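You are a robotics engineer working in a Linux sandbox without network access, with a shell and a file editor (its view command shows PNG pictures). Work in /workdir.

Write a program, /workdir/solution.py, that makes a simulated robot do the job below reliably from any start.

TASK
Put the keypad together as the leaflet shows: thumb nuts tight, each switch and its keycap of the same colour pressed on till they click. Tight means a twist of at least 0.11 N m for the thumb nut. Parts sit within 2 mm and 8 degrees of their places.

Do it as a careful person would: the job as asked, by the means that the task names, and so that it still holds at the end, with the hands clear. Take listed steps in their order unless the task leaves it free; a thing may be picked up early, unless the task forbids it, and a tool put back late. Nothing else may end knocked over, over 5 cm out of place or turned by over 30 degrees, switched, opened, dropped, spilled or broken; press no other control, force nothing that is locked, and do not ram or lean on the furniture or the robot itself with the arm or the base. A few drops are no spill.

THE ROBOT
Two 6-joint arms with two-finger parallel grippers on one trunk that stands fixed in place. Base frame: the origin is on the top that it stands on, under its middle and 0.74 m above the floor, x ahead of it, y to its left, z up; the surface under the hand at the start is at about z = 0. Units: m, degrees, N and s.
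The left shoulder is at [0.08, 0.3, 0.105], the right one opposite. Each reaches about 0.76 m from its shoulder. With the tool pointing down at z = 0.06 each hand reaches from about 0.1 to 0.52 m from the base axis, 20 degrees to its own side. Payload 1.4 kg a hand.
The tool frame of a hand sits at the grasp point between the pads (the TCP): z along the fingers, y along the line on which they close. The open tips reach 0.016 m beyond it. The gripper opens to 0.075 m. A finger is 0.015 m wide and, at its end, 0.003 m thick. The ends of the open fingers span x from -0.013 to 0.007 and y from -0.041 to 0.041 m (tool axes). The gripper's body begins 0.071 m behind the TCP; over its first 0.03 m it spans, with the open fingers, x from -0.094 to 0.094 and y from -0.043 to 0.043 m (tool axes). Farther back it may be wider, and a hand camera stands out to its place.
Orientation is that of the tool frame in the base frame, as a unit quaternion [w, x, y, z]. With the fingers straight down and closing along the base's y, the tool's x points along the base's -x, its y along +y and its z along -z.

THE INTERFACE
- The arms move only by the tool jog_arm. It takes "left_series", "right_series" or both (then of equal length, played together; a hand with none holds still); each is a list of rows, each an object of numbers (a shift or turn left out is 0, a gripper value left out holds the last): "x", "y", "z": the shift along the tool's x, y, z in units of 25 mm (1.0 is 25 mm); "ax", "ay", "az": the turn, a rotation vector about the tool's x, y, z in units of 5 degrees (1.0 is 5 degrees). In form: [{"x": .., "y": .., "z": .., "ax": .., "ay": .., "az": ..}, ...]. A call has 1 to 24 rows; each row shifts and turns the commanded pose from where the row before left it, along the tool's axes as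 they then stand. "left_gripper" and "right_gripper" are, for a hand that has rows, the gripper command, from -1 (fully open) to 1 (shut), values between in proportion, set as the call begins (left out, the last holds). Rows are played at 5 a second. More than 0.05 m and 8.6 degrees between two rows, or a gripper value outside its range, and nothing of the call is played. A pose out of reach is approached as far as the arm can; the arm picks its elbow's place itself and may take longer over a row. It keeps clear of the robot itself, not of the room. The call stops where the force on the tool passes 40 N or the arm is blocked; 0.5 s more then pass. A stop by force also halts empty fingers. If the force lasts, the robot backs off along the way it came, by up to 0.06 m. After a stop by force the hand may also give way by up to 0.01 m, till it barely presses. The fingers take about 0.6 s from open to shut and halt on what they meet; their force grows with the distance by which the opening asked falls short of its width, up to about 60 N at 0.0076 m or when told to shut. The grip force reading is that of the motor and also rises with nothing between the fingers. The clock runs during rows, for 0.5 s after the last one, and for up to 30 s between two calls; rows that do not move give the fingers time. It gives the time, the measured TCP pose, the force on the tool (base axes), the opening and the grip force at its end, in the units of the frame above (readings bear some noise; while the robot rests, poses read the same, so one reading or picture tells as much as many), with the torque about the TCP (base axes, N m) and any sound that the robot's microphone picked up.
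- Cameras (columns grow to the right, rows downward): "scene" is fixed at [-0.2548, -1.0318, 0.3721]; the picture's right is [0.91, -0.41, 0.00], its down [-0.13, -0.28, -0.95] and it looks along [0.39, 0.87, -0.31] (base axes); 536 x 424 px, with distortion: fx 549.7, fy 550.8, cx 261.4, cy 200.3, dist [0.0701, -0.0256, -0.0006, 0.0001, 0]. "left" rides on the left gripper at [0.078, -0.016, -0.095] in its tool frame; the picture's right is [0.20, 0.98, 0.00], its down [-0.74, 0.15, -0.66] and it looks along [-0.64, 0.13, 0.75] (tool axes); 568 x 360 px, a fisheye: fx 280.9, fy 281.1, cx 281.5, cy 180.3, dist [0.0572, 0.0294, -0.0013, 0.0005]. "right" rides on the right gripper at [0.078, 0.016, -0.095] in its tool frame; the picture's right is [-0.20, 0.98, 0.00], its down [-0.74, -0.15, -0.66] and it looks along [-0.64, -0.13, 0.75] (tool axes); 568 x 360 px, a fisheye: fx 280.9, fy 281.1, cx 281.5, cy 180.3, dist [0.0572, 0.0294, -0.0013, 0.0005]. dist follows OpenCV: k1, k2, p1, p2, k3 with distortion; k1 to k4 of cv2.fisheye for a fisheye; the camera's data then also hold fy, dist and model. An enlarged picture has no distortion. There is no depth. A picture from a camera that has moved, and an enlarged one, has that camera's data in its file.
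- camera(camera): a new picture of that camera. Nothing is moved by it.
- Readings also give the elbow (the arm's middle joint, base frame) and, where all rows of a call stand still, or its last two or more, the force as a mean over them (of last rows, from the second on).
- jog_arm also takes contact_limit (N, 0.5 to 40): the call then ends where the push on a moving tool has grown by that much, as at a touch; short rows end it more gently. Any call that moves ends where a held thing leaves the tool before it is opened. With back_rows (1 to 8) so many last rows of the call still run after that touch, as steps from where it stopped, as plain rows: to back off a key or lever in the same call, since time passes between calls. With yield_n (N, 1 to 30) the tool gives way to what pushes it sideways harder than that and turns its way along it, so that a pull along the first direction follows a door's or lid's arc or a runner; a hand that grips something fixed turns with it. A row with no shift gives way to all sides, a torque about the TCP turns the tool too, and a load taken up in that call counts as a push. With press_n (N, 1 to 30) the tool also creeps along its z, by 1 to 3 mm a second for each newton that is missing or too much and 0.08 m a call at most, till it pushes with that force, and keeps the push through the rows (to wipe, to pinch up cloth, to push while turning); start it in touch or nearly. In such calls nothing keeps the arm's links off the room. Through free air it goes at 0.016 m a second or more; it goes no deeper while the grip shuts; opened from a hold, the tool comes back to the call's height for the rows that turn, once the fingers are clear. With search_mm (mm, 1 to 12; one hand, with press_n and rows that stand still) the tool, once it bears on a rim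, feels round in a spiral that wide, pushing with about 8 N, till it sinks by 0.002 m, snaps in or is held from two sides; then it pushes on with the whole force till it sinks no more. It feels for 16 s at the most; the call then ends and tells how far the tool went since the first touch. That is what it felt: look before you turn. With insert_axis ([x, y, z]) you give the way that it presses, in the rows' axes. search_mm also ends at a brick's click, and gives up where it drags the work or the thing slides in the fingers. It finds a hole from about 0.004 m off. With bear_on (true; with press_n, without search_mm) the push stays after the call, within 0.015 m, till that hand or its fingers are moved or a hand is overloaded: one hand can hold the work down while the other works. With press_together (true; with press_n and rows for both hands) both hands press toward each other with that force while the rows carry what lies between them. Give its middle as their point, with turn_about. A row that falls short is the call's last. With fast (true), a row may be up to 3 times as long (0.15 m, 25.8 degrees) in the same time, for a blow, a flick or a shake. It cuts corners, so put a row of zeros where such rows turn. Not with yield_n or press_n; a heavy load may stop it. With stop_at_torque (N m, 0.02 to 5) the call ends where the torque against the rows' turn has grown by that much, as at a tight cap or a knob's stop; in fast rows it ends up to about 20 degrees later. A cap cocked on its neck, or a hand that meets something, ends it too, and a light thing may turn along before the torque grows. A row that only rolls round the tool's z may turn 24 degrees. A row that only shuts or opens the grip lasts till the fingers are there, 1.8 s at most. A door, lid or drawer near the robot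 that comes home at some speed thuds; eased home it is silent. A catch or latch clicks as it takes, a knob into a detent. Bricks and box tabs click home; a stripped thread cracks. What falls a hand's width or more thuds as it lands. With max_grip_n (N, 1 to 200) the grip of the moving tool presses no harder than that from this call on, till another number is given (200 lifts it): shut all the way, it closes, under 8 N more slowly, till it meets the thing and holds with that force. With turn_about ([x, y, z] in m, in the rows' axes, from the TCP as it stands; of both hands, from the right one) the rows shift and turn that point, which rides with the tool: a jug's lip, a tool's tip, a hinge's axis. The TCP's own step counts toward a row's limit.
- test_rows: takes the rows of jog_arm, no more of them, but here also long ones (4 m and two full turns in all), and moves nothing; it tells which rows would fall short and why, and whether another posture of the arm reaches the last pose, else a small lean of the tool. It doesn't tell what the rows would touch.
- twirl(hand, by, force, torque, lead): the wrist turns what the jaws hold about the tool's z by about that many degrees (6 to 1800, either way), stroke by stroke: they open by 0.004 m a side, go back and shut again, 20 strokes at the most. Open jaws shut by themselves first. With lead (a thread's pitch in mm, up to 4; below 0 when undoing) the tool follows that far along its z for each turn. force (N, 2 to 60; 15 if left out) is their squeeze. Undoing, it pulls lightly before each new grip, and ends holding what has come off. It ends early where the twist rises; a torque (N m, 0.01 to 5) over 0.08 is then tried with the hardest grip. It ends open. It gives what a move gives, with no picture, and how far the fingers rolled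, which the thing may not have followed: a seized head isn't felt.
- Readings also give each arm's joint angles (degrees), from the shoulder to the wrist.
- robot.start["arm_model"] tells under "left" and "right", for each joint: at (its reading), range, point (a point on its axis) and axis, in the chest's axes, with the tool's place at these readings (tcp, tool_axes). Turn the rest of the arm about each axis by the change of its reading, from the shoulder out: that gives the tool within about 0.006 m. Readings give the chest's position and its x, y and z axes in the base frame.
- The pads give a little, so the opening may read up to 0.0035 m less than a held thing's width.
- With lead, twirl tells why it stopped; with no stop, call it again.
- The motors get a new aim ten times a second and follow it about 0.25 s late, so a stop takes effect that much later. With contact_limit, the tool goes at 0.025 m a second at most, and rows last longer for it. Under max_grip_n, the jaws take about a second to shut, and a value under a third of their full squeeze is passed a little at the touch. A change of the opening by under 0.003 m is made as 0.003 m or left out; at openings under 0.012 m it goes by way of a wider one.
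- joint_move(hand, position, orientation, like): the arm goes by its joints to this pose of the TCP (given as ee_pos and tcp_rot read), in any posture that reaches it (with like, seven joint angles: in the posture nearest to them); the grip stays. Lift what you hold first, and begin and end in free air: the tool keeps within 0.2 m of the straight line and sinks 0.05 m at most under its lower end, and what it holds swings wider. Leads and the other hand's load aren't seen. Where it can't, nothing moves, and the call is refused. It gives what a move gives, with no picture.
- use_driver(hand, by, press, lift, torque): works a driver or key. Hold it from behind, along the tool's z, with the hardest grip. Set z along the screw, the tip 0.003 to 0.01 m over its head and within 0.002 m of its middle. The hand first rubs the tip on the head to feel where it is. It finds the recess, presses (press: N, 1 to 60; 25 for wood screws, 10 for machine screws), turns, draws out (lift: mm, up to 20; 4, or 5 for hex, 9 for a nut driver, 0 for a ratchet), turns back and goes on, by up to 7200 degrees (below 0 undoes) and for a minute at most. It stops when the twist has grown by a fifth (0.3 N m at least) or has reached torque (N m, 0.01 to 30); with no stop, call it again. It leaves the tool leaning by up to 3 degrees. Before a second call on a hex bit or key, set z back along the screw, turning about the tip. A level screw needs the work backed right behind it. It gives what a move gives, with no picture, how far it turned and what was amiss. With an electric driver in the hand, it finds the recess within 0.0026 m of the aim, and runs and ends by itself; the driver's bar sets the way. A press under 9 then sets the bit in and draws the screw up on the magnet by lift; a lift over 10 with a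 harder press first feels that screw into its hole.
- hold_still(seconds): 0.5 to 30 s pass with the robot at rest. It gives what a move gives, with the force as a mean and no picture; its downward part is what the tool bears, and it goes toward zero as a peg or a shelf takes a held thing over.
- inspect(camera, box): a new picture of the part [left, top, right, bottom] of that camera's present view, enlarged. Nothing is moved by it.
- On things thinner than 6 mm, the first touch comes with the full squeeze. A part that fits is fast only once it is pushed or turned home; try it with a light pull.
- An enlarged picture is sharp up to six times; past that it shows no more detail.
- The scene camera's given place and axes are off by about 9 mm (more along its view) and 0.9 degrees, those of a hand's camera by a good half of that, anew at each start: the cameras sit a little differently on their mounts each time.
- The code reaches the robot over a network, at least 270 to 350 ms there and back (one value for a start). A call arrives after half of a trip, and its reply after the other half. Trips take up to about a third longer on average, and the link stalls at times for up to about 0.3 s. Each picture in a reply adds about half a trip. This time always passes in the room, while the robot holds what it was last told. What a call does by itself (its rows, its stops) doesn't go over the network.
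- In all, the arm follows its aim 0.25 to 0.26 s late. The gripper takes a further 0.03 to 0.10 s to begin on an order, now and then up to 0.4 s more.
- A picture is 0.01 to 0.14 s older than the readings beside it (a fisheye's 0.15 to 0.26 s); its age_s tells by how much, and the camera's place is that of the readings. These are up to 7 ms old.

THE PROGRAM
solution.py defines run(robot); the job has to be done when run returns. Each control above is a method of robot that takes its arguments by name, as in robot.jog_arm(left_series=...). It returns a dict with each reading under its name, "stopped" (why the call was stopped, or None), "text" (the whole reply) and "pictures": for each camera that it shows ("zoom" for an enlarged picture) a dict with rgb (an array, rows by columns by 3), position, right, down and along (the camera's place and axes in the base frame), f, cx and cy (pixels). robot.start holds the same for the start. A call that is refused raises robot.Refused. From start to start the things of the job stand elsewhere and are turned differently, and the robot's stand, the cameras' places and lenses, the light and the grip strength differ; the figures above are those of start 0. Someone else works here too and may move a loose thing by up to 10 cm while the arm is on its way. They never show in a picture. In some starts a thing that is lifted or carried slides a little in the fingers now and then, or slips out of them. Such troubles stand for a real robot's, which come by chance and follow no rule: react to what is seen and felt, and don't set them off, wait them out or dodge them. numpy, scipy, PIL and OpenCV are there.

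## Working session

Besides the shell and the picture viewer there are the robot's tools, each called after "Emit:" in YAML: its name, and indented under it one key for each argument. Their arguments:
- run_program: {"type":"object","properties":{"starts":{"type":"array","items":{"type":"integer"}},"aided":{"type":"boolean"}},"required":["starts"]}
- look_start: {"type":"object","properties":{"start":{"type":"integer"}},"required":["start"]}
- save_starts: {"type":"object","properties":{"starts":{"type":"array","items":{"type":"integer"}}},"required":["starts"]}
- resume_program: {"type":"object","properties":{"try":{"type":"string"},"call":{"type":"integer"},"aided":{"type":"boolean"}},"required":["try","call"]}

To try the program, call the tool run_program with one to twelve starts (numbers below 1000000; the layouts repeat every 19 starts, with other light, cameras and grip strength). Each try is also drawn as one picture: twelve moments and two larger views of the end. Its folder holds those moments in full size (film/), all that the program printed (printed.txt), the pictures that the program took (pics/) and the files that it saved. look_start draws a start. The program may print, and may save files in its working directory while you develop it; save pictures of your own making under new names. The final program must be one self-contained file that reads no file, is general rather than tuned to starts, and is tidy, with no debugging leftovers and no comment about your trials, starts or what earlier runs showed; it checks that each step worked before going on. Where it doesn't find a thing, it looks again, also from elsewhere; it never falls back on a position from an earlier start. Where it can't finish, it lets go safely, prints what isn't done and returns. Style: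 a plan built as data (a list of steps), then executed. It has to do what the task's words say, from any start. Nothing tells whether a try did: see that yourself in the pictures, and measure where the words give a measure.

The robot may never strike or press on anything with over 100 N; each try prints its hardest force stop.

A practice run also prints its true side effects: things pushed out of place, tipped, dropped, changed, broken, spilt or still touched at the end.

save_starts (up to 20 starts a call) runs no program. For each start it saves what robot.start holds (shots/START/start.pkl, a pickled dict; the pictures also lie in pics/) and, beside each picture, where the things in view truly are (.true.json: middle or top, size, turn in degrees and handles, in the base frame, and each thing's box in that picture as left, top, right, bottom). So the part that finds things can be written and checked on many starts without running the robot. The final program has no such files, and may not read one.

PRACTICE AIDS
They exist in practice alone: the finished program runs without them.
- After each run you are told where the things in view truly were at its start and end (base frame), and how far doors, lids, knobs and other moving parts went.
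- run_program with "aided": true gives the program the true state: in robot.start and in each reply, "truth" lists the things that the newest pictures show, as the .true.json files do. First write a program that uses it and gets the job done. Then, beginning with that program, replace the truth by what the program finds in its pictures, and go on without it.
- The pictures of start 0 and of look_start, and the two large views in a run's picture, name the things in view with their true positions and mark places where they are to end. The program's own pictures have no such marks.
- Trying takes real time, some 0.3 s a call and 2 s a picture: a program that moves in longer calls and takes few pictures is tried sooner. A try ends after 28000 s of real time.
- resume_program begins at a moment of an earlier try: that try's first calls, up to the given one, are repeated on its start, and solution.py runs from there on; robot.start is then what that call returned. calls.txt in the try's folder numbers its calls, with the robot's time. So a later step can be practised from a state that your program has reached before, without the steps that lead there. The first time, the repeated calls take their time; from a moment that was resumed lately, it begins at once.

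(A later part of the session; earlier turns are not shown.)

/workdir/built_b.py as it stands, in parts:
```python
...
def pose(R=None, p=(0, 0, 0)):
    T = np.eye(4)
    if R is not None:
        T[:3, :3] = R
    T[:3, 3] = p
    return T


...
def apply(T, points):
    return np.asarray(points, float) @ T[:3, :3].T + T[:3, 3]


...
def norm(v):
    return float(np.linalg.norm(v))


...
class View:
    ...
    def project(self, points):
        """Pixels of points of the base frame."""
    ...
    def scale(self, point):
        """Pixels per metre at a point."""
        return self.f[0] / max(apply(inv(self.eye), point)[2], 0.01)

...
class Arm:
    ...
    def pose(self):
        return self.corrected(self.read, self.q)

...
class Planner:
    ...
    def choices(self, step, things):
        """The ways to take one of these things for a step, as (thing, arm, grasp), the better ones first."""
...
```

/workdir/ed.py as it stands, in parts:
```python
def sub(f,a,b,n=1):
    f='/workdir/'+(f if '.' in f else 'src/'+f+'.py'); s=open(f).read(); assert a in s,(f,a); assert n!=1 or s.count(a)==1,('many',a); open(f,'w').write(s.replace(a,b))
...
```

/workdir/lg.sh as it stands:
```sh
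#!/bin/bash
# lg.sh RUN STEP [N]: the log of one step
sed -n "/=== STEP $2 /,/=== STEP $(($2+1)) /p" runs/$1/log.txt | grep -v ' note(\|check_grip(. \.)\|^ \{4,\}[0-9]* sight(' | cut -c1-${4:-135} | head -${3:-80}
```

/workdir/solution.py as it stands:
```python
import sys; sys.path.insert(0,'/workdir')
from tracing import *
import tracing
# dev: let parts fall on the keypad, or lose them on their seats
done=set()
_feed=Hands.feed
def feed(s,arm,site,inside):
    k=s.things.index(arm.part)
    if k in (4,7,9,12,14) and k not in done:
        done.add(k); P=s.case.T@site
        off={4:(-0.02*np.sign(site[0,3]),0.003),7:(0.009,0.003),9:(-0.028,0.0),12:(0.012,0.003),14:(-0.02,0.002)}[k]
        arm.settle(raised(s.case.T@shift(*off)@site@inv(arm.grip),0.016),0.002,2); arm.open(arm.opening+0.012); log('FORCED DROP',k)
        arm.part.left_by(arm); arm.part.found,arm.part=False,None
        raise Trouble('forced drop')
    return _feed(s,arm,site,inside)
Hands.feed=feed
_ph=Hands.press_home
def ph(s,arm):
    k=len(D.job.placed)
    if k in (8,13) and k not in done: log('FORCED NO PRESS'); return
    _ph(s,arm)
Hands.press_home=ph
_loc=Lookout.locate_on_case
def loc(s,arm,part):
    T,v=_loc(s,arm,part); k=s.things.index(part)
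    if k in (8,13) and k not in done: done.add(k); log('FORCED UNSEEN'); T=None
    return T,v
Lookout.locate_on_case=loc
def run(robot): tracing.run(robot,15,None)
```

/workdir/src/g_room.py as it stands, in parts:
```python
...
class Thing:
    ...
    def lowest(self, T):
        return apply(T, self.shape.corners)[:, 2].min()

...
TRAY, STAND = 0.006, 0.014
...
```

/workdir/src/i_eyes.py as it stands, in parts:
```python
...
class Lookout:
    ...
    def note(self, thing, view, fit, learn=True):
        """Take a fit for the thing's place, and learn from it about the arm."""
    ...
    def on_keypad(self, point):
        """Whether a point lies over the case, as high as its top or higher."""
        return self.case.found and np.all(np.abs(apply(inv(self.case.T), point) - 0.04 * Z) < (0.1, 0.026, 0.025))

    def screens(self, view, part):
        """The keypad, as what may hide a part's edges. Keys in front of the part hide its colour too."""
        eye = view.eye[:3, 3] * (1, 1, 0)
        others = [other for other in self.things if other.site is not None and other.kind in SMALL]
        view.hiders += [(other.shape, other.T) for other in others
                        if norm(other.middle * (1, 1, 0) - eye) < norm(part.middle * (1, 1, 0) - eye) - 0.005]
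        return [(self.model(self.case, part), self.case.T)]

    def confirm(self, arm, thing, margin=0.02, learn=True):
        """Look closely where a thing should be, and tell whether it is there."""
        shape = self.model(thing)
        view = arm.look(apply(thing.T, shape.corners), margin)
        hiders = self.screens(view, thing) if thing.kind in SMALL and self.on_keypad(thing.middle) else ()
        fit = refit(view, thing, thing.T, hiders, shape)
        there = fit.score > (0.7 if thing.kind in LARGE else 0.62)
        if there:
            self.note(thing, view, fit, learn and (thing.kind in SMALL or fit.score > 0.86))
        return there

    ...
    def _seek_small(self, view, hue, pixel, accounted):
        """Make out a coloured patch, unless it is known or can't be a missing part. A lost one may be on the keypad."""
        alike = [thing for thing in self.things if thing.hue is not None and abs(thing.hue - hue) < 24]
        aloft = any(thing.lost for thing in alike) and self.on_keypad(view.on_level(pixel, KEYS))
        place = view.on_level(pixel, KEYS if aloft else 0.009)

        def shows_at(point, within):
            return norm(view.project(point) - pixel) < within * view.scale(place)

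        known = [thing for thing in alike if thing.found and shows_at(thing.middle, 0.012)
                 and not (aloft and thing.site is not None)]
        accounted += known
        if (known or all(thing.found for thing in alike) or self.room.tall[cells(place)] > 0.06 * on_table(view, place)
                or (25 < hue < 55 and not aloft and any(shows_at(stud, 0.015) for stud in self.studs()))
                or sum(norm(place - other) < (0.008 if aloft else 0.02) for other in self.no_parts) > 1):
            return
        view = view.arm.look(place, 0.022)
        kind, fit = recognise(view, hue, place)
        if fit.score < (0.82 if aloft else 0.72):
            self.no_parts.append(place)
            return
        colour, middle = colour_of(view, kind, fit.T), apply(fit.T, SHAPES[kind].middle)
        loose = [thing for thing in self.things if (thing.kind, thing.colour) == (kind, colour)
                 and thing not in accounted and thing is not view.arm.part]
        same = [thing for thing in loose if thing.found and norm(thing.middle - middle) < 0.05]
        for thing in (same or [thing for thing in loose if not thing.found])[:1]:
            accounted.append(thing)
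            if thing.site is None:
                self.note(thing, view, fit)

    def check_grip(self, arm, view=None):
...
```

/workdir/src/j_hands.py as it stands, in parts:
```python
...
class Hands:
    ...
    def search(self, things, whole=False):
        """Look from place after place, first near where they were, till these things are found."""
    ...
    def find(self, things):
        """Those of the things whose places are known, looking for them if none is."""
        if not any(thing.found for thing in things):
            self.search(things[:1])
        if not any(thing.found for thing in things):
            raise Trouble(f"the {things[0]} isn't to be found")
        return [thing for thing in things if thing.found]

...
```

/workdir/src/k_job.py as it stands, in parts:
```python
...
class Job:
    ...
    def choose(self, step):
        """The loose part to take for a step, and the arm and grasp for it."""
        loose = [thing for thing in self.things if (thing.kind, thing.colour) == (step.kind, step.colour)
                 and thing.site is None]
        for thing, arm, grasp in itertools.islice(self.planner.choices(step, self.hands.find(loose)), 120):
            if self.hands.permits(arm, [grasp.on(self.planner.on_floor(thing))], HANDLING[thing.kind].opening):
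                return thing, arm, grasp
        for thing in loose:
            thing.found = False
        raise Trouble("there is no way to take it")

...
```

```bash
cd /workdir && cat src/g_room.py
```

```text
# ---------------------------------------------------------------- the things and the room

class Thing:
    """A part of the keypad, and where it was last seen."""

    def __init__(self, kind, colour=None):
        self.kind, self.colour, self.shape = kind, colour, SHAPES[kind]
        self.hue = HUES.get(colour)
        self.sighting = self.key = self.case = self.site = None
        self.found, self.untouched, self.score, self.stops = False, True, 0.0, 0

    def __str__(self):
        return f"{self.colour or ''} {self.kind}".strip()

    @property
    def T(self):
        if self.site is not None:
            return self.case.T @ self.site
        arm, read, q, in_tool = self.sighting
        tool = arm.corrected(read, q)
        T = tool @ in_tool
        ray = T[:3, 3] - (tool @ arm.mount)[:3, 3]
        if self.kind in SMALL and norm(ray) > 0.22:  # from afar, its size tells its distance less well than the table
            T = pose(p=ray * (TRAY / 2 - self.lowest(T)) / ray[2]) @ T
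        return T

    @property
    def lost(self):
        return self.sighting is not None and not self.found

    def lowest(self, T):
        return apply(T, self.shape.corners)[:, 2].min()

    @property
    def middle(self):
        return apply(self.T, self.shape.middle)

    def seen(self, view, T, moved=False):
        self.sighting, self.found = (view.arm, view.read, view.q, inv(view.tool) @ T), True
        if moved or self.key is None:
            self.key = object()

    def left_by(self, arm):
        self.sighting, self.key = (arm, arm.read, arm.q, arm.grip), None

    def squared(self, grip):
        """Its pose in the tool frame once the pads have centred it and, if it is small, turned a side to them."""
        R, degrees = grip[:3, :3], heading(grip[1])
        if self.kind in SMALL:
            R = swing(R @ rot(Z * (degrees - wrap(degrees, SYMMETRY[self.kind])) * DEG) @ X, Y) @ R
        return pose(R, apply(grip, self.shape.middle) * (1, 0, 1) - R @ self.shape.middle)

    def alike(self, T, like):
        """Of the poses in which the thing looks as it does at T, the one nearest to another."""
        degrees = heading((inv(T) @ like)[:3, 0] + np.cross((inv(T) @ like)[:3, 1], Z))
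        return T @ turn(Z, degrees - wrap(degrees, SYMMETRY[self.kind]))


SYMMETRY = {"case": 360, "board": 360, "plate": 180, "nut": 1e-3, "switch": 90, "keycap": 90}
CELL, CORNER, CELLS = 0.003, np.array([-0.3, -0.96]), (400, 640)
GROUND = np.dstack([np.moveaxis(np.indices(CELLS) + 0.5, 0, -1) * CELL + CORNER, np.zeros(CELLS)])
TRAY, STAND = 0.006, 0.014
LEAFLETS_FROM, LEAFLET_SLOPE = 0.41, 1.8
BLOCKED = 50.0


def cells(points):
    index = ((np.asarray(points)[..., :2] - CORNER) / CELL).astype(int).clip(0, np.array(CELLS) - 1)
    return index[..., 0], index[..., 1]


def stamp(layer, points, value):
    """Fill the cells under the hull of these points."""
    return cv2.fillConvexPoly(layer, cv2.convexHull(np.int32(np.transpose(cells(points)[::-1]))), float(value))


def under(points, margin=0.0):
    return widen(stamp(np.zeros(CELLS, np.uint8), points, 1), margin) > 0


def disc(radius):
    return cv2.getStructuringElement(cv2.MORPH_ELLIPSE, (2 * round(radius / CELL) + 1,) * 2)


def widen(layer, margin):
    return cv2.dilate(layer, disc(margin))


def without_specks(mask, radius):
    return cv2.morphologyEx(np.uint8(mask), cv2.MORPH_OPEN, disc(radius)) > 0


class Room:
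    """Heights of what stays where it is. What isn't green table or a tray is taken to stand in the way."""

    def __init__(self, arms):
        self.arms, self.views, self.first_seen = arms, [], {}
        self.floor = self.tall = self.bare = self.inside = None

    @staticmethod
    def ground_in(view):
        """For each cell: 0 where the view doesn't show it, 2 where it shows bare table, else 1."""
        greenness = colours(view)[2]
        picture = 1 + cv2.medianBlur(np.uint8((greenness > 0.29) & (greenness < 0.8)), 5)
        picture[cover(view, view.hiders, 4)] = 0
        near = np.linalg.norm(GROUND - view.eye[:3, 3], axis=-1) < 0.7
        return cv2.remap(picture, np.float32(view.project(GROUND)), None, cv2.INTER_NEAREST) * near

    def chart(self, things, afresh=False):
        for view in self.views:
            if afresh or not hasattr(view, "ground"):
                view.refresh()
                view.ground = self.ground_in(view)
        for_green, against = (sum(view.ground == value for view in self.views) for value in (2, 1))
        green = for_green > 0
        table = np.vstack([GROUND[without_specks(green, 0.02)][:, :2], [(0.38, 0.33), (0.38, -0.33)]])
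        table = table[ConvexHull(table).vertices]
        self.inside = under(np.vstack([table, table * (0, 1) + (CORNER[0], 0)]))

        self.floor, known = np.zeros(CELLS, np.float32), green.copy()
        covered = without_specks(against > for_green, 0.012)
        for kind, thing in self.first_seen.items():
            if kind == "case":
                beneath = under(apply(thing.T, thing.shape.corners), 0.02)
                known, covered = known | beneath, covered & ~beneath
                continue
            T = thing.T @ turn(Z, 180 * (thing.T[0, 1] < 0))
            tray = under(apply(T, prism(oblong(215, 255, at=(0, -88)), 0, 0) * MM), 0.012) & ~green
            self.floor[without_specks(tray, 0.006)] = TRAY
            stamp(self.floor, apply(T, thing.shape.corners * (0.9, 0.4, 1)), STAND)
            known |= tray
        strange = without_specks(~known, 0.015)
        self.bare = self.inside & ~strange & (self.floor == 0) & ~covered

        far = cv2.morphologyEx(np.uint8(strange & (GROUND[..., 0] > LEAFLETS_FROM)), cv2.MORPH_CLOSE, disc(0.03)) > 0
        count = np.cumsum(far, 0)
        depth = (count - np.maximum.accumulate(np.where(far, 0, count), 0)) * CELL
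        least = np.where(strange, 0.05, 0).astype(np.float32)
        for thing in (thing for thing in things if thing.found):
            least[under(apply(thing.T, thing.shape.corners), 0.035)] = 0
        for arm in self.arms:
            plate = under(arm.chain.foot + prism(oblong(76, 204), 0, 0) * MM)
            self.floor[plate], self.bare[plate], least[widen(np.uint8(plate), 0.02) > 0] = 0.02, False, 0
        self.tall = np.float32(np.where(self.inside, np.maximum(least, depth * LEAFLET_SLOPE), 9))


@functools.lru_cache(None)
def hand_points(opening_mm, side):
    """Points all over the fingers, the gripper's body and the camera, in the tool frame."""
    points = []
    for low, high in zip(np.array(FINGER), np.array(FINGER[1:])):
        for z, back, front, thick in (low, (low + high) / 2):
            for x in np.linspace(back, front, 2 + int((front - back) / 22)):
                across = (0, thick) if z > -12 else (thick,)
                points += [(x, sign * (opening_mm / 2 + y), z) for sign in (1, -1) for y in across]
    points += [(x, y, -62) for x in (-94, -60, -25, 8) for y in (-1, 0, 1) * np.array(max(43, opening_mm / 2 + 24))]
    points += [(x, y, z) for x, y in circle(64, (-44, 0), 6) for z in (-100, -150)]
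    points += [(78 + x, -16 * side + y, -102 + z) for x, y in circle(40, sides=6) for z in (-14, 12)]
    return np.array(points + [(x, -8 * side, -112) for x in (10, 35)]) * MM


def link_balls(joints, axes):
    """Balls (middles, radii) that fill an arm: its foot and upper arm first, then forearm and wrist."""
    shoulder, elbow, wrist = joints[1:4]
    above = unit(np.cross(wrist - elbow, axes[2])) * 0.03
    return (np.array([joints[0] * (1, 1, 0.6), *(shoulder + (elbow - shoulder) * k / 4 for k in range(5)),
                      *(elbow + (wrist - elbow) * k / 4 + above * (1 - k / 4) for k in range(1, 5)),
                      joints[4] + 0.035 * unit(joints[4] - joints[5] - axes[5] * (axes[5] @ (joints[4] - joints[5])))]),
            np.array([45, 48, 34, 34, 34, 48, 40, 36, 34, 38, 42]) * MM)


POLE = np.array([(0, 0, 0)] + [(0, 0, 0.05 * k) for k in range(1, 10)]), np.array([0.06] + [0.025] * 9)
AROUND = np.vstack([np.c_[circle(2, sides=8), np.zeros(8)], -Z])


class Space:
    """The room with the given things in it, for telling how safe a posture is."""

    def __init__(self, room, things, margin):
        self.room, self.low = room, np.zeros(CELLS, np.float32)
        solids = [apply(T, solid[2]) for thing in things for T in [thing.T] for solid in thing.shape.solids]
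        for corners in sorted(solids, key=lambda corners: corners[:, 2].max()):
            stamp(self.low, corners, corners[:, 2].max())
        self.clearance = cv2.distanceTransform(np.uint8(room.bare & (self.low == 0)), cv2.DIST_L2, 5) * CELL
        self.low = np.maximum(self.low, room.floor)
        self.near_low = widen(np.where(self.low > TRAY * 1.5, self.low + 0.008, self.low), 0.006)
        self.tall, self.near_tall = widen(room.tall, margin), widen(room.tall, margin + 0.021)
        self.bodies = {}
        for arm, other in itertools.permutations(room.arms):
            balls = link_balls(*other.chain.frames(other.parking)[1:])
            hand = apply(other.chain.forward(other.parking), [(-0.044, 0, -0.1), (-0.04, 0, -0.04), (0.07, 0, -0.1)])
            self.bodies[arm] = np.vstack([POLE[0], balls[0], hand]), np.r_[POLE[1], balls[1], 0.05, 0.07, 0.035]

    def risk(self, arm, q, opening, load=None):
        """0 in free air, more when near or on something, over BLOCKED in something. load: points in the tool frame."""
        read, joints, axes = arm.chain.frames(q)
        middles, radii = link_balls(joints, axes)
        hand = hand_points(round(opening / MM), arm.side)
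        hand = apply(arm.corrected(read, q), hand if load is None else np.vstack([hand, load]))
        limbs = (middles[3:, None] + radii[3:, None, None] * AROUND).reshape(-1, 3)
        points = np.vstack([hand, limbs])
        at, z = cells(points), np.maximum(points[:, 2], 0)
        others = self.bodies[arm]
        room = min((cdist(points, others[0]) - others[1]).min(), (cdist(hand, middles[:5]) - radii[:5]).min())
        dug = max((self.low[at] - points[:, 2]).max(), 0) / MM
        hits = (self.tall[at] > z).sum() + max(dug - 7, 0) + max(0.012 - room, 0) / MM
        return (0.1 * (self.near_low[at] > z).sum() + 0.15 * (self.near_tall[at] > z).sum() + 2.5 * min(dug, 7)
                + 0.4 * np.clip((0.035 - room) / MM, 0, 23) + (BLOCKED + hits if hits > 0 else 0))

    def cost(self, arm, poses, opening, load=None):
        """How awkward the worst of these tool poses is; infinite if one can't be taken."""
        worst = 0.0
        for T in poses:
            q = arm.joints(T)
            risk = np.inf if q is None or arm.is_barred(q) else self.risk(arm, q, opening, load)
            if risk >= BLOCKED:
                return np.inf
            worst = max(worst, risk + max(14 - arm.chain.slack(q), 0) / 4 + abs(q[5]) / 120)
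        return worst

    def routes(self, arm, goal, opening, load=None):
        """Lists of postures that lead safely to the goal posture, the better ones first."""
        start, chain = arm.q, arm.chain

        @functools.lru_cache(None)
        def risks(a, b):
            a, b = np.array(a), np.array(b)
            count = int(np.abs((b - a) * (1, 1, 1, 0.6, 0.6, 0.4)).max() / 2.5) + 1
            return [self.risk(arm, a + (b - a) * k / count, opening, load) for k in range(1, count + 1)]

        ends = [[], *([chain.lifted(start, h)] for h in (0.03, 0.07))]
        ways = [[[], [chain.lifted(goal, 0.03)], [chain.lifted(goal, 0.07)]]]
        ways += [[[arm.drawn_in(start[0], radius, roll), arm.drawn_in(goal[0], radius, roll), *last]
                  for roll in (start[5], goal[5], 0, 90, -90) for last in ([], [chain.lifted(goal, 0.05)])]
                 for radius in (0.26, 0.21, 0.32)]
        limit = max(BLOCKED - 1, self.risk(arm, start, opening, load) + 2)
        fair = 1 + max(self.risk(arm, q, opening, load) for q in (start, goal))
        rough = []
        for way in ways:
            for middle, first in itertools.product(way, ends):
                route = [start, *first, *middle, goal]
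                along = []
                for a, b in zip(route, route[1:]):
                    along += risks(tuple(a), tuple(b)) if max(along, default=0) <= limit else []
                if sum(along) <= 2 * fair and max(along) <= fair:
                    yield route[1:]
                elif max(along) <= limit:
                    rough.append((sum(along), route[1:]))
        yield from (route for _, route in sorted(rough, key=lambda item: item[0]))
```

```bash
cd /workdir && sed -n '/FORCED DROP 4/,+14p' runs/064_start59/log.txt | cut -c1-150; grep -n "STEP\|FORCED" runs/064_start59/log.txt | head; ls runs/064_start59/dbg | sed -n '1,400p' | awk -F_ '$1>=335 && $1<=402' | tr '\n' ' '; ls runs/064_start59/pics | tail -60 | tr '\n' ' '
```

```text
FORCED DROP 4
  !! seat forced drop
PRINT tighten the brass nut: forced drop
204 open(L 0.0398) -> None F[0.4, 0.7, 0.4] w39.6 tw -0.03 
205 settle(L <302 137 87 h-121 t1> 0.006 3) -> None [-0.5 -0.8  2.1 -0.3  0.1  0. ] 
206 choose(tighten the brass nut) -> [brass nut L g(240,0,0)]  
206 approach(L brass nut g(240,0,0))
  209 travel(L <361 -15 68 h39 t0>) -> None  
  210 open(L 0.03) -> None F[2.3, -3.5, 1.6] w30.3 tw -0.04 
  211 refit brass nut 0.75 n248 d [ 1.9  1.6 -3.6  0.1 -0.3  0. ]
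  211 note(brass nut . 0.75 True) -> None <364 -13 -0 h-21 t1> 
211 pick(L brass nut g(240,0,0))
  213 settle(L <363 -14 40 h39 t0> 0.0015 2) -> None [ 0.1 -0.   0.2 -0.2 -0.1 -0. ] 
  214 refit brass nut 0.92 n246 d [ 0.2  0.1 -0.9 -0.1 -0.1 -0. ]
  214 note(brass nut . 0.92 False) -> None <364 -13 -1 h-21 t1> 
1:=== STEP 0 stand the case call 0 t 0 real 0
85:=== STEP 1 lay the board call 92 t 114 real 111
147:=== STEP 2 lay the plate call 131 t 166 real 149
222:=== STEP 3 tighten the brass nut call 178 t 222 real 209
249:FORCED DROP 4
416:=== STEP 4 tighten the brass nut call 344 t 539 real 513
0344_brass_nut.jpg 0344_case.jpg 0344_sight.jpg 0350_rec.jpg 0351_rec.jpg 0352_rec.jpg 0353_rec.jpg 0353_scan.jpg 0358_rec.jpg 0359_rec.jpg 0360_rec.jpg 0361_rec.jpg 0362_rec.jpg 0363_rec.jpg 0363_scan.jpg 0368_rec.jpg 0369_rec.jpg 0370_rec.jpg 0371_rec.jpg 0371_scan.jpg 0376_brass_nut.jpg 0381_brass_nut.jpg 0386_brass_nut.jpg 0391_brass_nut.jpg 0391_brass_nut.pkl 0394_brass_nut.jpg 0396_brass_nut.jpg 0401_brass_nut.jpg 0401_brass_nut.pkl 871_zoom.json 871_zoom.png 872_zoom.json 872_zoom.png 878_right.json 878_right.png 884_left.json 884_left.png 891_right.json 891_right.png 892_zoom.json 892_zoom.png 898_left.json 898_left.png 899_zoom.json 899_zoom.png 906_zoom.json 906_zoom.png 911_right.json 911_right.png 915_right.json 915_right.png 921_left.json 921_left.png 927_right.json 927_right.png 934_left.json 934_left.png 940_right.json 940_right.png 944_right.json 944_right.png 948_right.json 948_right.png 954_left.json 954_left.png 955_zoom.json 955_zoom.png 961_right.json 961_right.png 967_left.json 967_left.png 973_right.json 973_right.png 980_left.json 980_left.png 981_zoom.json 981_zoom.png 982_zoom.json 982_zoom.png 986_left.json 986_left.png 992_right.json 992_right.png 993_zoom.json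 993_zoom.png 994_zoom.json 994_zoom.png 995_zoom.json 995_zoom.png 
```

View /workdir/runs/064_start59/film.png

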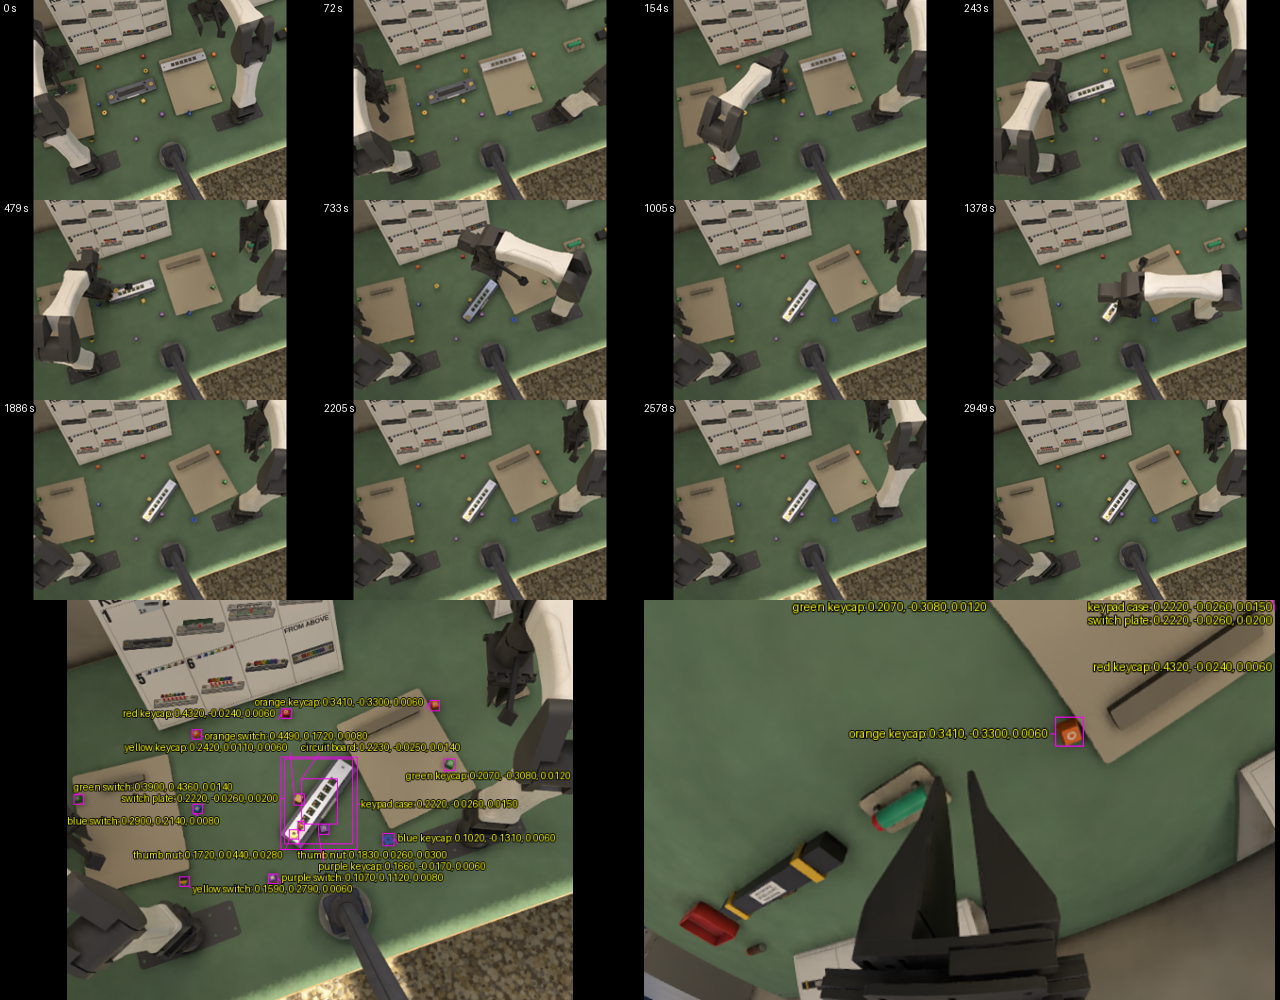

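```bash
cd /workdir && sed -n '/=== STEP 3 /,/=== STEP 4 /p' runs/064_start59/log.txt | grep 'note(case\|screw_down\|seat(' | tail -3 | cut -c1-150; echo ---; ./lg.sh 064_start57 4 24 130; echo ---; ./lg.sh 064_start63 8 200 130 | sed -n '/FORCED UNSEEN/,+24p'; grep -n 'no way' runs/064_start57/log.txt | head -3
```

```text
    305 note(case . 0.94) -> None <300 72 -0 h-90 t2> 
    324 note(case . 0.95) -> None <300 72 -1 h-90 t2> 
    344 note(case . 0.98) -> None <299 71 -0 h-90 t1> 
---
=== STEP 4 tighten the brass nut call 319 t 510 real 465
  !! choose there is no way to take it
PRINT tighten the brass nut: there is no way to take it
  321 search([brass nut])
    322 open(R 0.013) -> None F[-0.5, 1.7, -0.1] w12.6 tw -0.06 
    325 travel(R <294 -165 150 h-150 t0>) -> None  
    325 scan(R)
      327 rec hue 41 [ 307. -108.   30.] nut 0.89 <307 -108 23 h-42 t1> tilt 1
      328 rec hue 41 [ 307. -108.   30.] nut 0.89 <307 -108 23 h-43 t1> tilt 1
      = (0, array([-0.5, -1.9, -0.2]))
328 choose(tighten the brass nut) -> [brass nut L g(300,-42,0)]  cpu 1.6
328 approach(L brass nut g(300,-42,0))
  333 travel(L <323 -63 57 h77 t42>) -> None  
  334 open(L 0.03) -> None F[-1.9, 0.9, -0.7] w29.6 tw -0.01 
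  335 refit brass nut 0.23 n246 d [-0.1 -2.7  0.8 -0.3 -0.   0. ]
  335 search([brass nut])
    336 open(L 0.013) -> None F[-1.1, 0.2, 0.6] w12.6 tw -0.03 
    339 travel(L <225 14 110 h30 t0>) -> None  
    339 scan(L)
      341 refit case 1.06 n1170 d [ 0.   0.2 -0.2 -0.7 -0.3  0.5]
      342 rec hue 43 [ 308. -106.   30.] nut 0.97 <307 -109 20 h179 t0> tilt 0
      343 rec hue 41 [149. 158.   9.] nut 0.97 <149 156 3 h54 t1> tilt 1
      = (0, array([0.7, 1.6, 2.2]))
343 choose(tighten the brass nut) -> [brass nut R g(270,0,0)]  
---
FORCED UNSEEN
PRINT click the green switch: it doesn't lie on its seat
  1253 search([green switch])
    1254 open(L 0.013) -> None F[-0.4, 0.4, -0.2] w13.3 tw 0.02 
    1257 travel(L <225 586 110 h-30 t0>) -> None  
    1257 scan(L)
      1259 rec hue 125 [116. 472.  30.] switch 1.12 <110 469 17 h-166 t1> tilt 1
      = (0, array([ 0.9, -0.7,  1.6]))
  !! choose there is no way to take it
PRINT click the green switch: there is no way to take it
  1261 search([green switch])
    1262 travel(L <225 586 110 h-30 t0>) -> None  
    1262 scan(L)
      1264 rec hue 126 [115. 471.  30.] switch 1.11 <110 468 17 h-166 t1> tilt 1
      = (0, array([ 0.9, -0.7,  1.6]))
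  !! choose there is no way to take it
PRINT click the green switch: there is no way to take it
  1266 search([green switch])
    1267 travel(L <225 586 110 h-30 t0>) -> None  
    1267 scan(L)
      1269 rec hue 125 [118. 472.  30.] switch 1.09 <111 468 16 h-166 t1> tilt 1
      = (0, array([ 0.9, -0.7,  1.6]))
  !! choose there is no way to take it
PRINT click the green switch: there is no way to take it
  1271 search([green switch])
370:  !! choose there is no way to take it
371:PRINT tighten the brass nut: there is no way to take it
433:  !! choose there is no way to take it
```

```bash
cd /workdir && cat u5.py; cat tracing.py | head -120
```

```text
from tracing import *
import tracing
tracing.log=lambda *a,**k:None
for run in ('060_start21','060_start23','060_start34','062_start43','060_start33'):
  for k in (5,8,11,14):
    job,n=pickle.load(open(f'runs/{run}/step{k}.pkl','rb')); pl=job.planner; step=PLAN[k]; part=job.things[k]
    a,rd,q,it=job.case.sighting; tool=a.corrected(rd,q); P=raised(job.case.T@site_of(step),0.0015)@turn(X,4); part.sighting=(a,rd,q,inv(tool)@P); part.found=True
    w=list(itertools.islice(pl.ranked(pl.space([part]),P,itertools.product(job.hands.arms,grasps(step.kind,True)),pl.onward(step)),2))
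    print(run[-2:],step,[(round(c),brief(a),brief(g)) for c,a,g in w])
"""dev: tracing hooks around lib"""
import lib,builtins,time,os,pickle,traceback
from lib import *
from lib import _f
T0=time.time()
def log(*a,**k):
    with open('log.txt','a') as f: builtins.print(*a,**k,file=f)
lib.log=log
lib.print=lambda *a: (log('PRINT',*a),builtins.print(*[str(x)[:110] for x in a]),sys.exc_info()[0] not in (None,Trouble) and log(traceback.format_exc()))
class D: n=0; depth=0; truth={}; k=0; job=None; pics=True
_call=Link.call
def call(s,control,**k):
    r=_call(s,control,**k); D.n+=1
    for t in r.get('truth') or []:
        D.truth[t['name']]=t
    extra=[l for l in r['text'].split('\n') if not l.startswith(('t:','left_','right_','chest','left joints','right joints','truth')) and 'its own' not in l and 'stops so far' not in l]
    if control=='test_rows': extra=[l for l in extra if 'fall short' in l]
    if control=='camera': extra=[]
    if extra or r['stopped']: log('  '*D.depth+'[%d %s]'%(D.n,control),r['stopped'],[e[:160] for e in extra])
    s.readings.pop('pictures',None); s.readings.pop('truth',None)
    return r
Link.call=call
Link.__getstate__=lambda s:{k:v for k,v in s.__dict__.items() if k!='robot'}
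def brief(x):
    if isinstance(x,Arm): return x.name[0].upper()
    if isinstance(x,np.ndarray) and x.shape==(4,4): return '<%.0f %.0f %.0f h%.0f t%.0f>'%(*(x[:3,3]*1e3),heading(x[:3,0]),min(angle(x[:3,2],Z),angle(x[:3,2],-Z)))
    if isinstance(x,Grasp): return 'g(%d,%d,%d%s)'%(x.yaw,x.lean,x.offset,',%d,%d'%(x.skew,x.cant) if x.skew or x.cant else '')
    if isinstance(x,(float,np.floating)): return '%.3g'%x
    if isinstance(x,(list,tuple)): return '['+' '.join(map(brief,x[:4]))+']'
    if isinstance(x,(View,Space)): return '.'
    if isinstance(x,Fit): return '%.2f'%x.score
    return str(x)[:60]
def hook(cls,name,after=None,quiet=False):
    f=cls.__dict__[name]; static=isinstance(f,staticmethod); f=f.__func__ if static else f
    def g(*a,**k):
        t=time.process_time(); head='%s(%s)'%(name,' '.join(map(brief,a[0 if static or cls is Arm else 1:])))
        if not quiet: log('  '*D.depth+'%d %s'%(D.n,head))
        D.depth+=1
        try: r=f(*a,**k)
        except Trouble as e: log('  '*D.depth+'!!',name,e); raise
        finally: D.depth-=1
        t=time.process_time()-t
        if quiet: log('  '*D.depth+'%d %s'%(D.n,head),'->',brief(r),after(r,*a) if after else '','cpu %.1f'%t if t>1.5 else '')
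        elif after: log('  '*D.depth+'  =',after(r,*a))
        return r
    setattr(cls,name,staticmethod(g) if static else g)
def save(view,items,tag):
    os.makedirs('dbg',exist_ok=True); im=None
    for sh,T,hid in items: im=draw(view,sh,T,hid,im)
    if im is None: im=np.uint8(255*(view.rgb[:,:,::-1]/255.)**0.7)
    cv2.imwrite(f'dbg/{D.n:04d}_{tag}.jpg',im,[1,90])
_refit=lib.refit
def refit(view,thing,T,hiders=(),shape=None,*more):
    f=_refit(view,thing,T,hiders,shape,*more); tag=str(thing).replace(' ','_')
    save(view,[(shape or thing.shape,f.T,view.hiders+list(hiders))],tag)
    log('  '*D.depth+'%d refit %s %.2f n%.0f d'%(D.n,thing,f.score,f.seen),six(inv(T)@f.T).round(1))
    if f.score<0.8: dump(view,(thing.kind,thing.colour,T,list(hiders),shape),tag)
    return f
def dump(view,data,tag):
    v=View({'f':1,'cx':0,'cy':0},None); v.__dict__.update({k:x for k,x in view.__dict__.items() if k not in('arm','smoothed','colours','cues','ground')})
    pickle.dump((v,data),open(f'dbg/{D.n:04d}_{tag}.pkl','wb'))
lib.refit=refit
_rec=lib.recognise
def recognise(view,hue,near,kinds=SMALL,hiders=()):
    k,f=_rec(view,hue,near,kinds,hiders)
    if len(kinds)>1:
        save(view,[(SHAPES[k],f.T,view.hiders)] if k else [],'rec'); log('  '*D.depth+'%d rec hue %.0f'%(D.n,hue),(near*1e3).round(),k,'%.2f'%f.score,brief(f.T),'tilt %.0f'%angle(f.T[:3,2],Z))
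    return k,f
lib.recognise=recognise
def fr(a): r=a.link.readings; return 'F%s w%.1f'%(r[a.name+'_ft_force'],a.opening/MM)
hook(Arm,'find_mount',lambda r,a:(a.mount_known,six(a.stated_mount@inv(a.mount))),True)
hook(Arm,'shut',lambda r,a,*_:fr(a),True); hook(Arm,'press',lambda r,a,*_:(fr(a),'z %.1f'%(a.pose[2,3]/MM)),True)
hook(Arm,'open',lambda r,a,*_:fr(a)+' tw %.2f'%a.twist,True)
hook(Arm,'settle',lambda r,a,T,*_:six(inv(T)@a.pose).round(1),True)
for n in('put_down_pose','case_move'): hook(Planner,n,None,True)
hook(Job,'choose',None,True)
hook(Lookout,'note',lambda r,s,t,*_:brief(t.T),True)
hook(Lookout,'check_grip',lambda r,s,a,*_:(six(inv(a.grip)).round(1),round(a.grip_score,2)),True)
hook(Lookout,'sight',lambda r,s,a,*_:(save(r,[(s.model(s.case),s.case.T,r.hiders)]+([(a.part.shape,r.tool@a.grip,r.hiders[:1])] if a.part else []),'sight'),'%.2f'%s.case.score)[1],True)
hook(Lookout,'locate_on_case',lambda r,s,a,p:None if r[0] is None else six(inv(p.site)@r[0]).round(1),True)
hook(Lookout,'scan',lambda r,s,a:(save(s.room.views[-1],[],'scan'),[str(t) for t in s.things if not t.found].__len__(),a.errors[3:6].round(1))[1:])
for n in('travel','park'): hook(Hands,n,None,True) if n=='travel' else None
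for n in('search','approach','pick','put_down','seat','tap','screw_down','roll_upright'): hook(Hands,n)
hook(Hands,'feed',lambda r,s,a,*_:('fed',brief(r),fr(a)))
hook(Hands,'lower',lambda r,s,a,g,*_:fr(a),True)
_miss=Hands.miss
def ms(s,a,site):
    r=_miss(s,a,site); log('  '*D.depth+'%d miss'%D.n,six(r[0]).round(1),'%.2f'%r[1],fr(a)); return r
Hands.miss=ms
_trace=Arm.trace
def tr(s,poses,rest=0,**o):
    r=_trace(s,poses,rest,**o)
    if 'stop_at_torque' in o or (s.opening<0.02 and s.opening>0.014 and not s.part and len(poses)==2 and s.pose[2,3]<0.06): log('  '*D.depth+'twist %.2f'%s.twist,fr(s))
    return r
Arm.trace=tr
def chart_picture(job,name):
    r=job.hands.room; sp=job.planner.space(); im=np.zeros(CELLS+(3,),np.uint8)
    im[r.bare]=(60,120,60); im[r.floor>0]=(130,170,190); im[sp.low>0.009]=(255,255,255); im[r.tall>0]=(0,0,160); im[r.tall>0.06]=(0,100,200); im[r.tall>5]=(80,40,40)
    cv2.imwrite(name,im[::-1,::-1])
_do=Job.do
def do(s,step):
    k=s.plan.index(step); D.job=s
    if k:
        for v in s.hands.room.views: v.smoothed={}
        if k in(1,2,3,4,5,8,11,14): pickle.dump((s,D.n),open(f'step{k}.pkl','wb'))
    log('=== STEP',k,step,'call',D.n,'t %.0f real %.0f'%(s.link.readings['t'],time.time()-T0))
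    r=_do(s,step)
    if k==0: chart_picture(s,'chart.png'); log([(str(t),brief(t.T)) if t.found else (str(t),None) for t in s.things])
    return r
Job.do=do
def run(robot,last=99,resume=None):
    try:
        if resume:
            job,D.n=pickle.load(open(resume,'rb')); job.link.robot=robot; job.link.clicked=False; first=int(resume.split('step')[-1][:-4]); [setattr(a,'barred',list(a.barred)*isinstance(a.barred,list)) for a in job.hands.arms]
        else: job,first=Job(robot,PLAN),0
        undone=list(itertools.dropwhile(job.do,[job.plan[k] for k in last] if isinstance(last,list) else job.plan[first:last])); job.withdraw(); log('UNDONE',len(undone),'call',D.n,'real %.0f'%(time.time()-T0)); builtins.print('undone',len(undone))
    except Exception: log(traceback.format_exc()); builtins.print(traceback.format_exc()[-300:])
```

```bash
cd /workdir && cat > e1.py <<'EOF'
from ed import *
sub('src/g_room.py','''        if self.kind in SMALL and norm(ray) > 0.22:  # from afar, its size tells its distance less well than the table
            T = pose(p=ray * (TRAY / 2 - self.lowest(T)) / ray[2]) @ T
''','''        on_table = self.kind in SMALL and (self.untouched or self.lowest(T) < 2 * TRAY)
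        if on_table and norm(ray) > 0.22:  # from afar, its size tells its distance less well than the table does
            T = pose(p=ray * (TRAY / 2 - self.lowest(T)) / ray[2]) @ T
''')
sub('src/i_eyes.py','''    def screens(self, view, part):''','''    def is_twin(self, view, thing, T):
        """Whether what shows at T is a part like this one that already sits on the keypad."""
        middle = apply(T, thing.shape.middle)
        return any(norm(view.project(other.middle) - view.project(middle)) < 0.012 * view.scale(middle)
                   for other in self.things if other.site is not None and str(other) == str(thing))

    def screens(self, view, part):''')
sub('src/i_eyes.py','''        there = fit.score > (0.7 if thing.kind in LARGE else 0.62)
''','''        there = fit.score > (0.7 if thing.kind in LARGE else 0.62) and not self.is_twin(view, thing, fit.T)
''')
sub('src/i_eyes.py','''        loose = [thing for thing in self.things if (thing.kind, thing.colour) == (kind, colour)
                 and thing not in accounted and thing is not view.arm.part]
''','''        loose = [thing for thing in self.things if (thing.kind, thing.colour) == (kind, colour) and thing.site is None
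                 and thing not in accounted and thing is not view.arm.part and not self.is_twin(view, thing, fit.T)]
''')
sub('src/i_eyes.py','''            if thing.site is None:
                self.note(thing, view, fit)
''','''            self.note(thing, view, fit)
''')
sub('src/j_hands.py','''        """Those of the things whose places are known, looking for them if none is."""
        if not any(thing.found for thing in things):
            self.search(things[:1])
''','''        """Those of the things whose places are known, after looking for any that are missing."""
        if not all(thing.found for thing in things):
            self.search(things)
''')
sub('src/k_job.py','''        """The loose part to take for a step, and the arm and grasp for it."""''','''        """The loose part to take for a step, and the arm and grasp for it. One that lies on the keypad goes first."""''')
sub('src/k_job.py','''        for thing, arm, grasp in itertools.islice(self.planner.choices(step, self.hands.find(loose)), 120):
''','''        found = self.hands.find(loose)
        found = [thing for thing in found if self.lookout.on_keypad(thing.middle)] or found
        for thing, arm, grasp in itertools.islice(self.planner.choices(step, found), 120):
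''')
EOF
python e1.py && grep -n "on_table" src/*.py && cat lib.py | head -20; grep -n "def scale" -A4 src/*.py
```

```text
src/f_find.py:56:def on_table(view, point):
src/g_room.py:25:        on_table = self.kind in SMALL and (self.untouched or self.lowest(T) < 2 * TRAY)
src/g_room.py:26:        if on_table and norm(ray) > 0.22:  # from afar, its size tells its distance less well than the table does
src/i_eyes.py:180:        if (known or all(thing.found for thing in alike) or self.room.tall[cells(place)] > 0.06 * on_table(view, place)
"""dev: all of src + debugging helpers"""
import pickle,glob,os,sys,time
for _f in sorted(glob.glob('/workdir/src/*.py')): exec(compile(open(_f).read(),_f,'exec'))
np.set_printoptions(precision=2,suppress=True,linewidth=200)
def draw(view,shape,T,hiders=(),im=None,col=(0,255,255),s=1):
    if im is None:
        im=view.rgb[:,:,::-1].copy(); im=cv2.resize(np.uint8(255*(im/255.)**0.7),None,fx=s,fy=s,interpolation=cv2.INTER_CUBIC)
    i,o=visible_edges(view,shape,T,hiders)
    for u in view.project(apply(T,shape.points[i])):
        u=(u+0.5)*s-0.5; cv2.circle(im,(int(round(u[0]*16)),int(round(u[1]*16))),8,col,-1,cv2.LINE_AA,4)
    return im
def grid(ims,cols,out,scale=1):
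    h=max(i.shape[0] for i in ims); w=max(i.shape[1] for i in ims); rows=(len(ims)+cols-1)//cols
    M=np.zeros((rows*h,cols*w,3),np.uint8)
    for k,i in enumerate(ims):
        r,c=divmod(k,cols); M[r*h:r*h+i.shape[0],c*w:c*w+i.shape[1]]=i
    if scale!=1: M=cv2.resize(M,None,fx=scale,fy=scale,interpolation=cv2.INTER_AREA)
    cv2.imwrite(out,M)
def crop(im,u,half,s=1):
    u=np.int32(np.array(u)*s); h=int(half*s); p=cv2.copyMakeBorder(im,h,h,h,h,cv2.BORDER_CONSTANT)
src/c_fit.py:53:    def scale(self, point):
src/c_fit.py-54-        """Pixels per metre at a point."""
src/c_fit.py-55-        return self.f[0] / max(apply(inv(self.eye), point)[2], 0.01)
src/c_fit.py-56-
src/c_fit.py-57-    def channels(self, blur):
```

```bash
cd /workdir && sed -i 's/on_table = self.kind in SMALL/low = self.kind in SMALL/; s/if on_table and norm(ray) > 0.22:/if low and norm(ray) > 0.22:/' src/g_room.py && python -c "import lib" && cp solution.py stub_drop.py
```

```text
(no output)
```

Emit:
run_program:
  starts: [57,59,63,67]

```text
start 57: the simulator could not run this start; take another

start 59: the simulator could not run this start; take another

start 63: the program ran to its end; ended at 3072 s after 2182 calls; force stops 1, the hardest at 40 N; side effects: none; picture: runs/065_start63/film.png
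truly, at the start (base frame, m): keypad case middle [0.356, 0.242, 0.015], turned -92.0 degrees; circuit board middle [0.461, 0.477, 0.013], turned -87.0 degrees; switch plate middle [0.453, -0.06, 0.016], turned -97.0 degrees; thumb nut middle [0.466, 0.573, 0.012], turned 65.0 degrees; thumb nut middle [0.278, -0.087, 0.012], turned -143.0 degrees; red switch middle [0.285, 0.158, 0.008], turned 102.0 degrees; orange switch middle [0.4, 0.56, 0.014], turned 29.0 degrees; yellow switch middle [0.266, 0.269, 0.008], turned 75.0 degrees; green switch middle [0.229, 0.552, 0.008], turned 178.0 degrees; blue switch middle [0.302, 0.377, 0.014], turned -161.0 degrees; purple switch middle [0.398, 0.434, 0.014], turned 49.0 degrees; red keycap middle [0.162, -0.013, 0.006], turned -34.0 degrees; orange keycap middle [0.211, 0.114, 0.006], turned -177.0 degrees; yellow keycap middle [0.308, 0.056, 0.012], turned -124.0 degrees; green keycap middle [0.35, -0.101, 0.012], turned 90.0 degrees; blue keycap middle [0.323, 0.098, 0.006], turned -114.0 degrees
truly, at the end (base frame, m): keypad case middle [0.358, 0.249, 0.015], turned -92.0 degrees; switch plate middle [0.359, 0.249, 0.02], turned -92.0 degrees; thumb nut middle [0.355, 0.163, 0.028], turned -155.0 degrees; thumb nut middle [0.362, 0.335, 0.028], turned 17.0 degrees; red switch middle [0.36, 0.297, 0.025], turned 178.0 degrees; orange switch middle [0.359, 0.278, 0.025], turned 178.0 degrees; yellow switch middle [0.359, 0.259, 0.025], turned -92.0 degrees; green switch middle [0.358, 0.24, 0.025], turned -2.0 degrees; blue switch middle [0.357, 0.22, 0.025], turned -92.0 degrees; purple switch middle [0.356, 0.201, 0.025], turned -92.0 degrees; red keycap middle [0.36, 0.297, 0.035], turned 88.0 degrees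; orange keycap middle [0.36, 0.268, 0.037], turned 90.0 degrees; yellow keycap middle [0.308, 0.056, 0.012], turned -124.0 degrees; green keycap middle [0.35, -0.101, 0.012], turned 90.0 degrees; blue keycap middle [0.323, 0.098, 0.006], turned -114.0 degrees; purple keycap middle [0.216, 0.225, 0.006], turned -43.0 degrees
tighten the brass nut: forced drop
click the yellow switch: forced drop
click the yellow switch: the left arm was stopped in row 2 (left hand): the force on the tool passed its limit
click the green switch: it doesn't lie on its seat
click the blue switch: forced drop
click the blue switch: the blue switch isn't where it was
click the orange keycap: forced drop
click the orange keycap: the orange keycap isn't to be found
click the orange keycap: there is no way to take it
click the orange keycap: there is no way to take it
click the orange keycap: there is no way to take it
click the orange keycap: the orange keycap isn't to be found
click the orange keycap: there is no way to take it
click the orange keycap: there is no way to take it
click the orange keycap: there is no way to take it
click the orange keycap: there is no way to take it
click the orange keycap: there is no way to take it
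click the orange keycap: there is no way to take it
undone 3

start 67: the simulator could not run this start; take another
```

```bash
cd /workdir && ls runs | tail -6 && for s in 57 59 67; do echo "== $s"; ls runs/065_start$s 2>/dev/null | head -20 | tr '\n' ' '; tail -4 runs/065_start$s/log.txt 2>/dev/null | cut -c1-160; tail -3 runs/065_start$s/printed.txt 2>/dev/null; done; df -h /workdir | tail -1; du -sh runs; free -g | head -2
```

```text
064_start63
064_start67
065_start57
065_start59
065_start63
065_start67
== 57
chart.png dbg log.txt pics printed.txt solution.py step1.pkl step11.pkl step14.pkl step2.pkl step3.pkl step4.pkl step5.pkl step8.pkl     1908 travel(L <390 300 110 h90 t0>) -> None  
    1908 scan(L)
      = (1, array([0.9, 2.3, 2.3]))
    1910 open(R 0.013) -> None F[0.5, -0.3, -0.7] w16.3 tw -0.02 
click the green keycap: forced drop
click the green keycap: the green keycap isn't to be found
click the green keycap: the green keycap isn't to be found
== 59
chart.png dbg log.txt pics printed.txt solution.py step1.pkl step11.pkl step14.pkl step2.pkl step3.pkl step4.pkl step5.pkl step8.pkl       = (1, array([ 2.3, -0.5, -1.1]))
    1966 travel(L <195 534 150 h-30 t0>) -> None  
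    1966 scan(L)
      = (1, array([-0.4,  0.1,  0.4]))
click the yellow keycap: it doesn't lie on its seat
click the yellow keycap: the yellow keycap isn't to be found
click the green keycap: forced drop
== 67
chart.png dbg log.txt pics printed.txt solution.py step1.pkl step2.pkl step3.pkl step4.pkl step5.pkl step8.pkl       = (1, array([ 1.9,  1.9, -0.4]))
    2403 travel(R <379 -214 110 h-75 t0>) -> None  cpu 2.6
    2403 scan(R)
      = (1, array([-5.8, -0.7,  3.4]))
click the blue switch: the blue switch isn't to be found
click the blue switch: the blue switch isn't to be found
click the blue switch: the blue switch isn't to be found
/dev/vda        252G   45G   37G  55% /
43G	runs
               total        used        free      shared  buff/cache   available
Mem:               3           0           3           0           0           3
```

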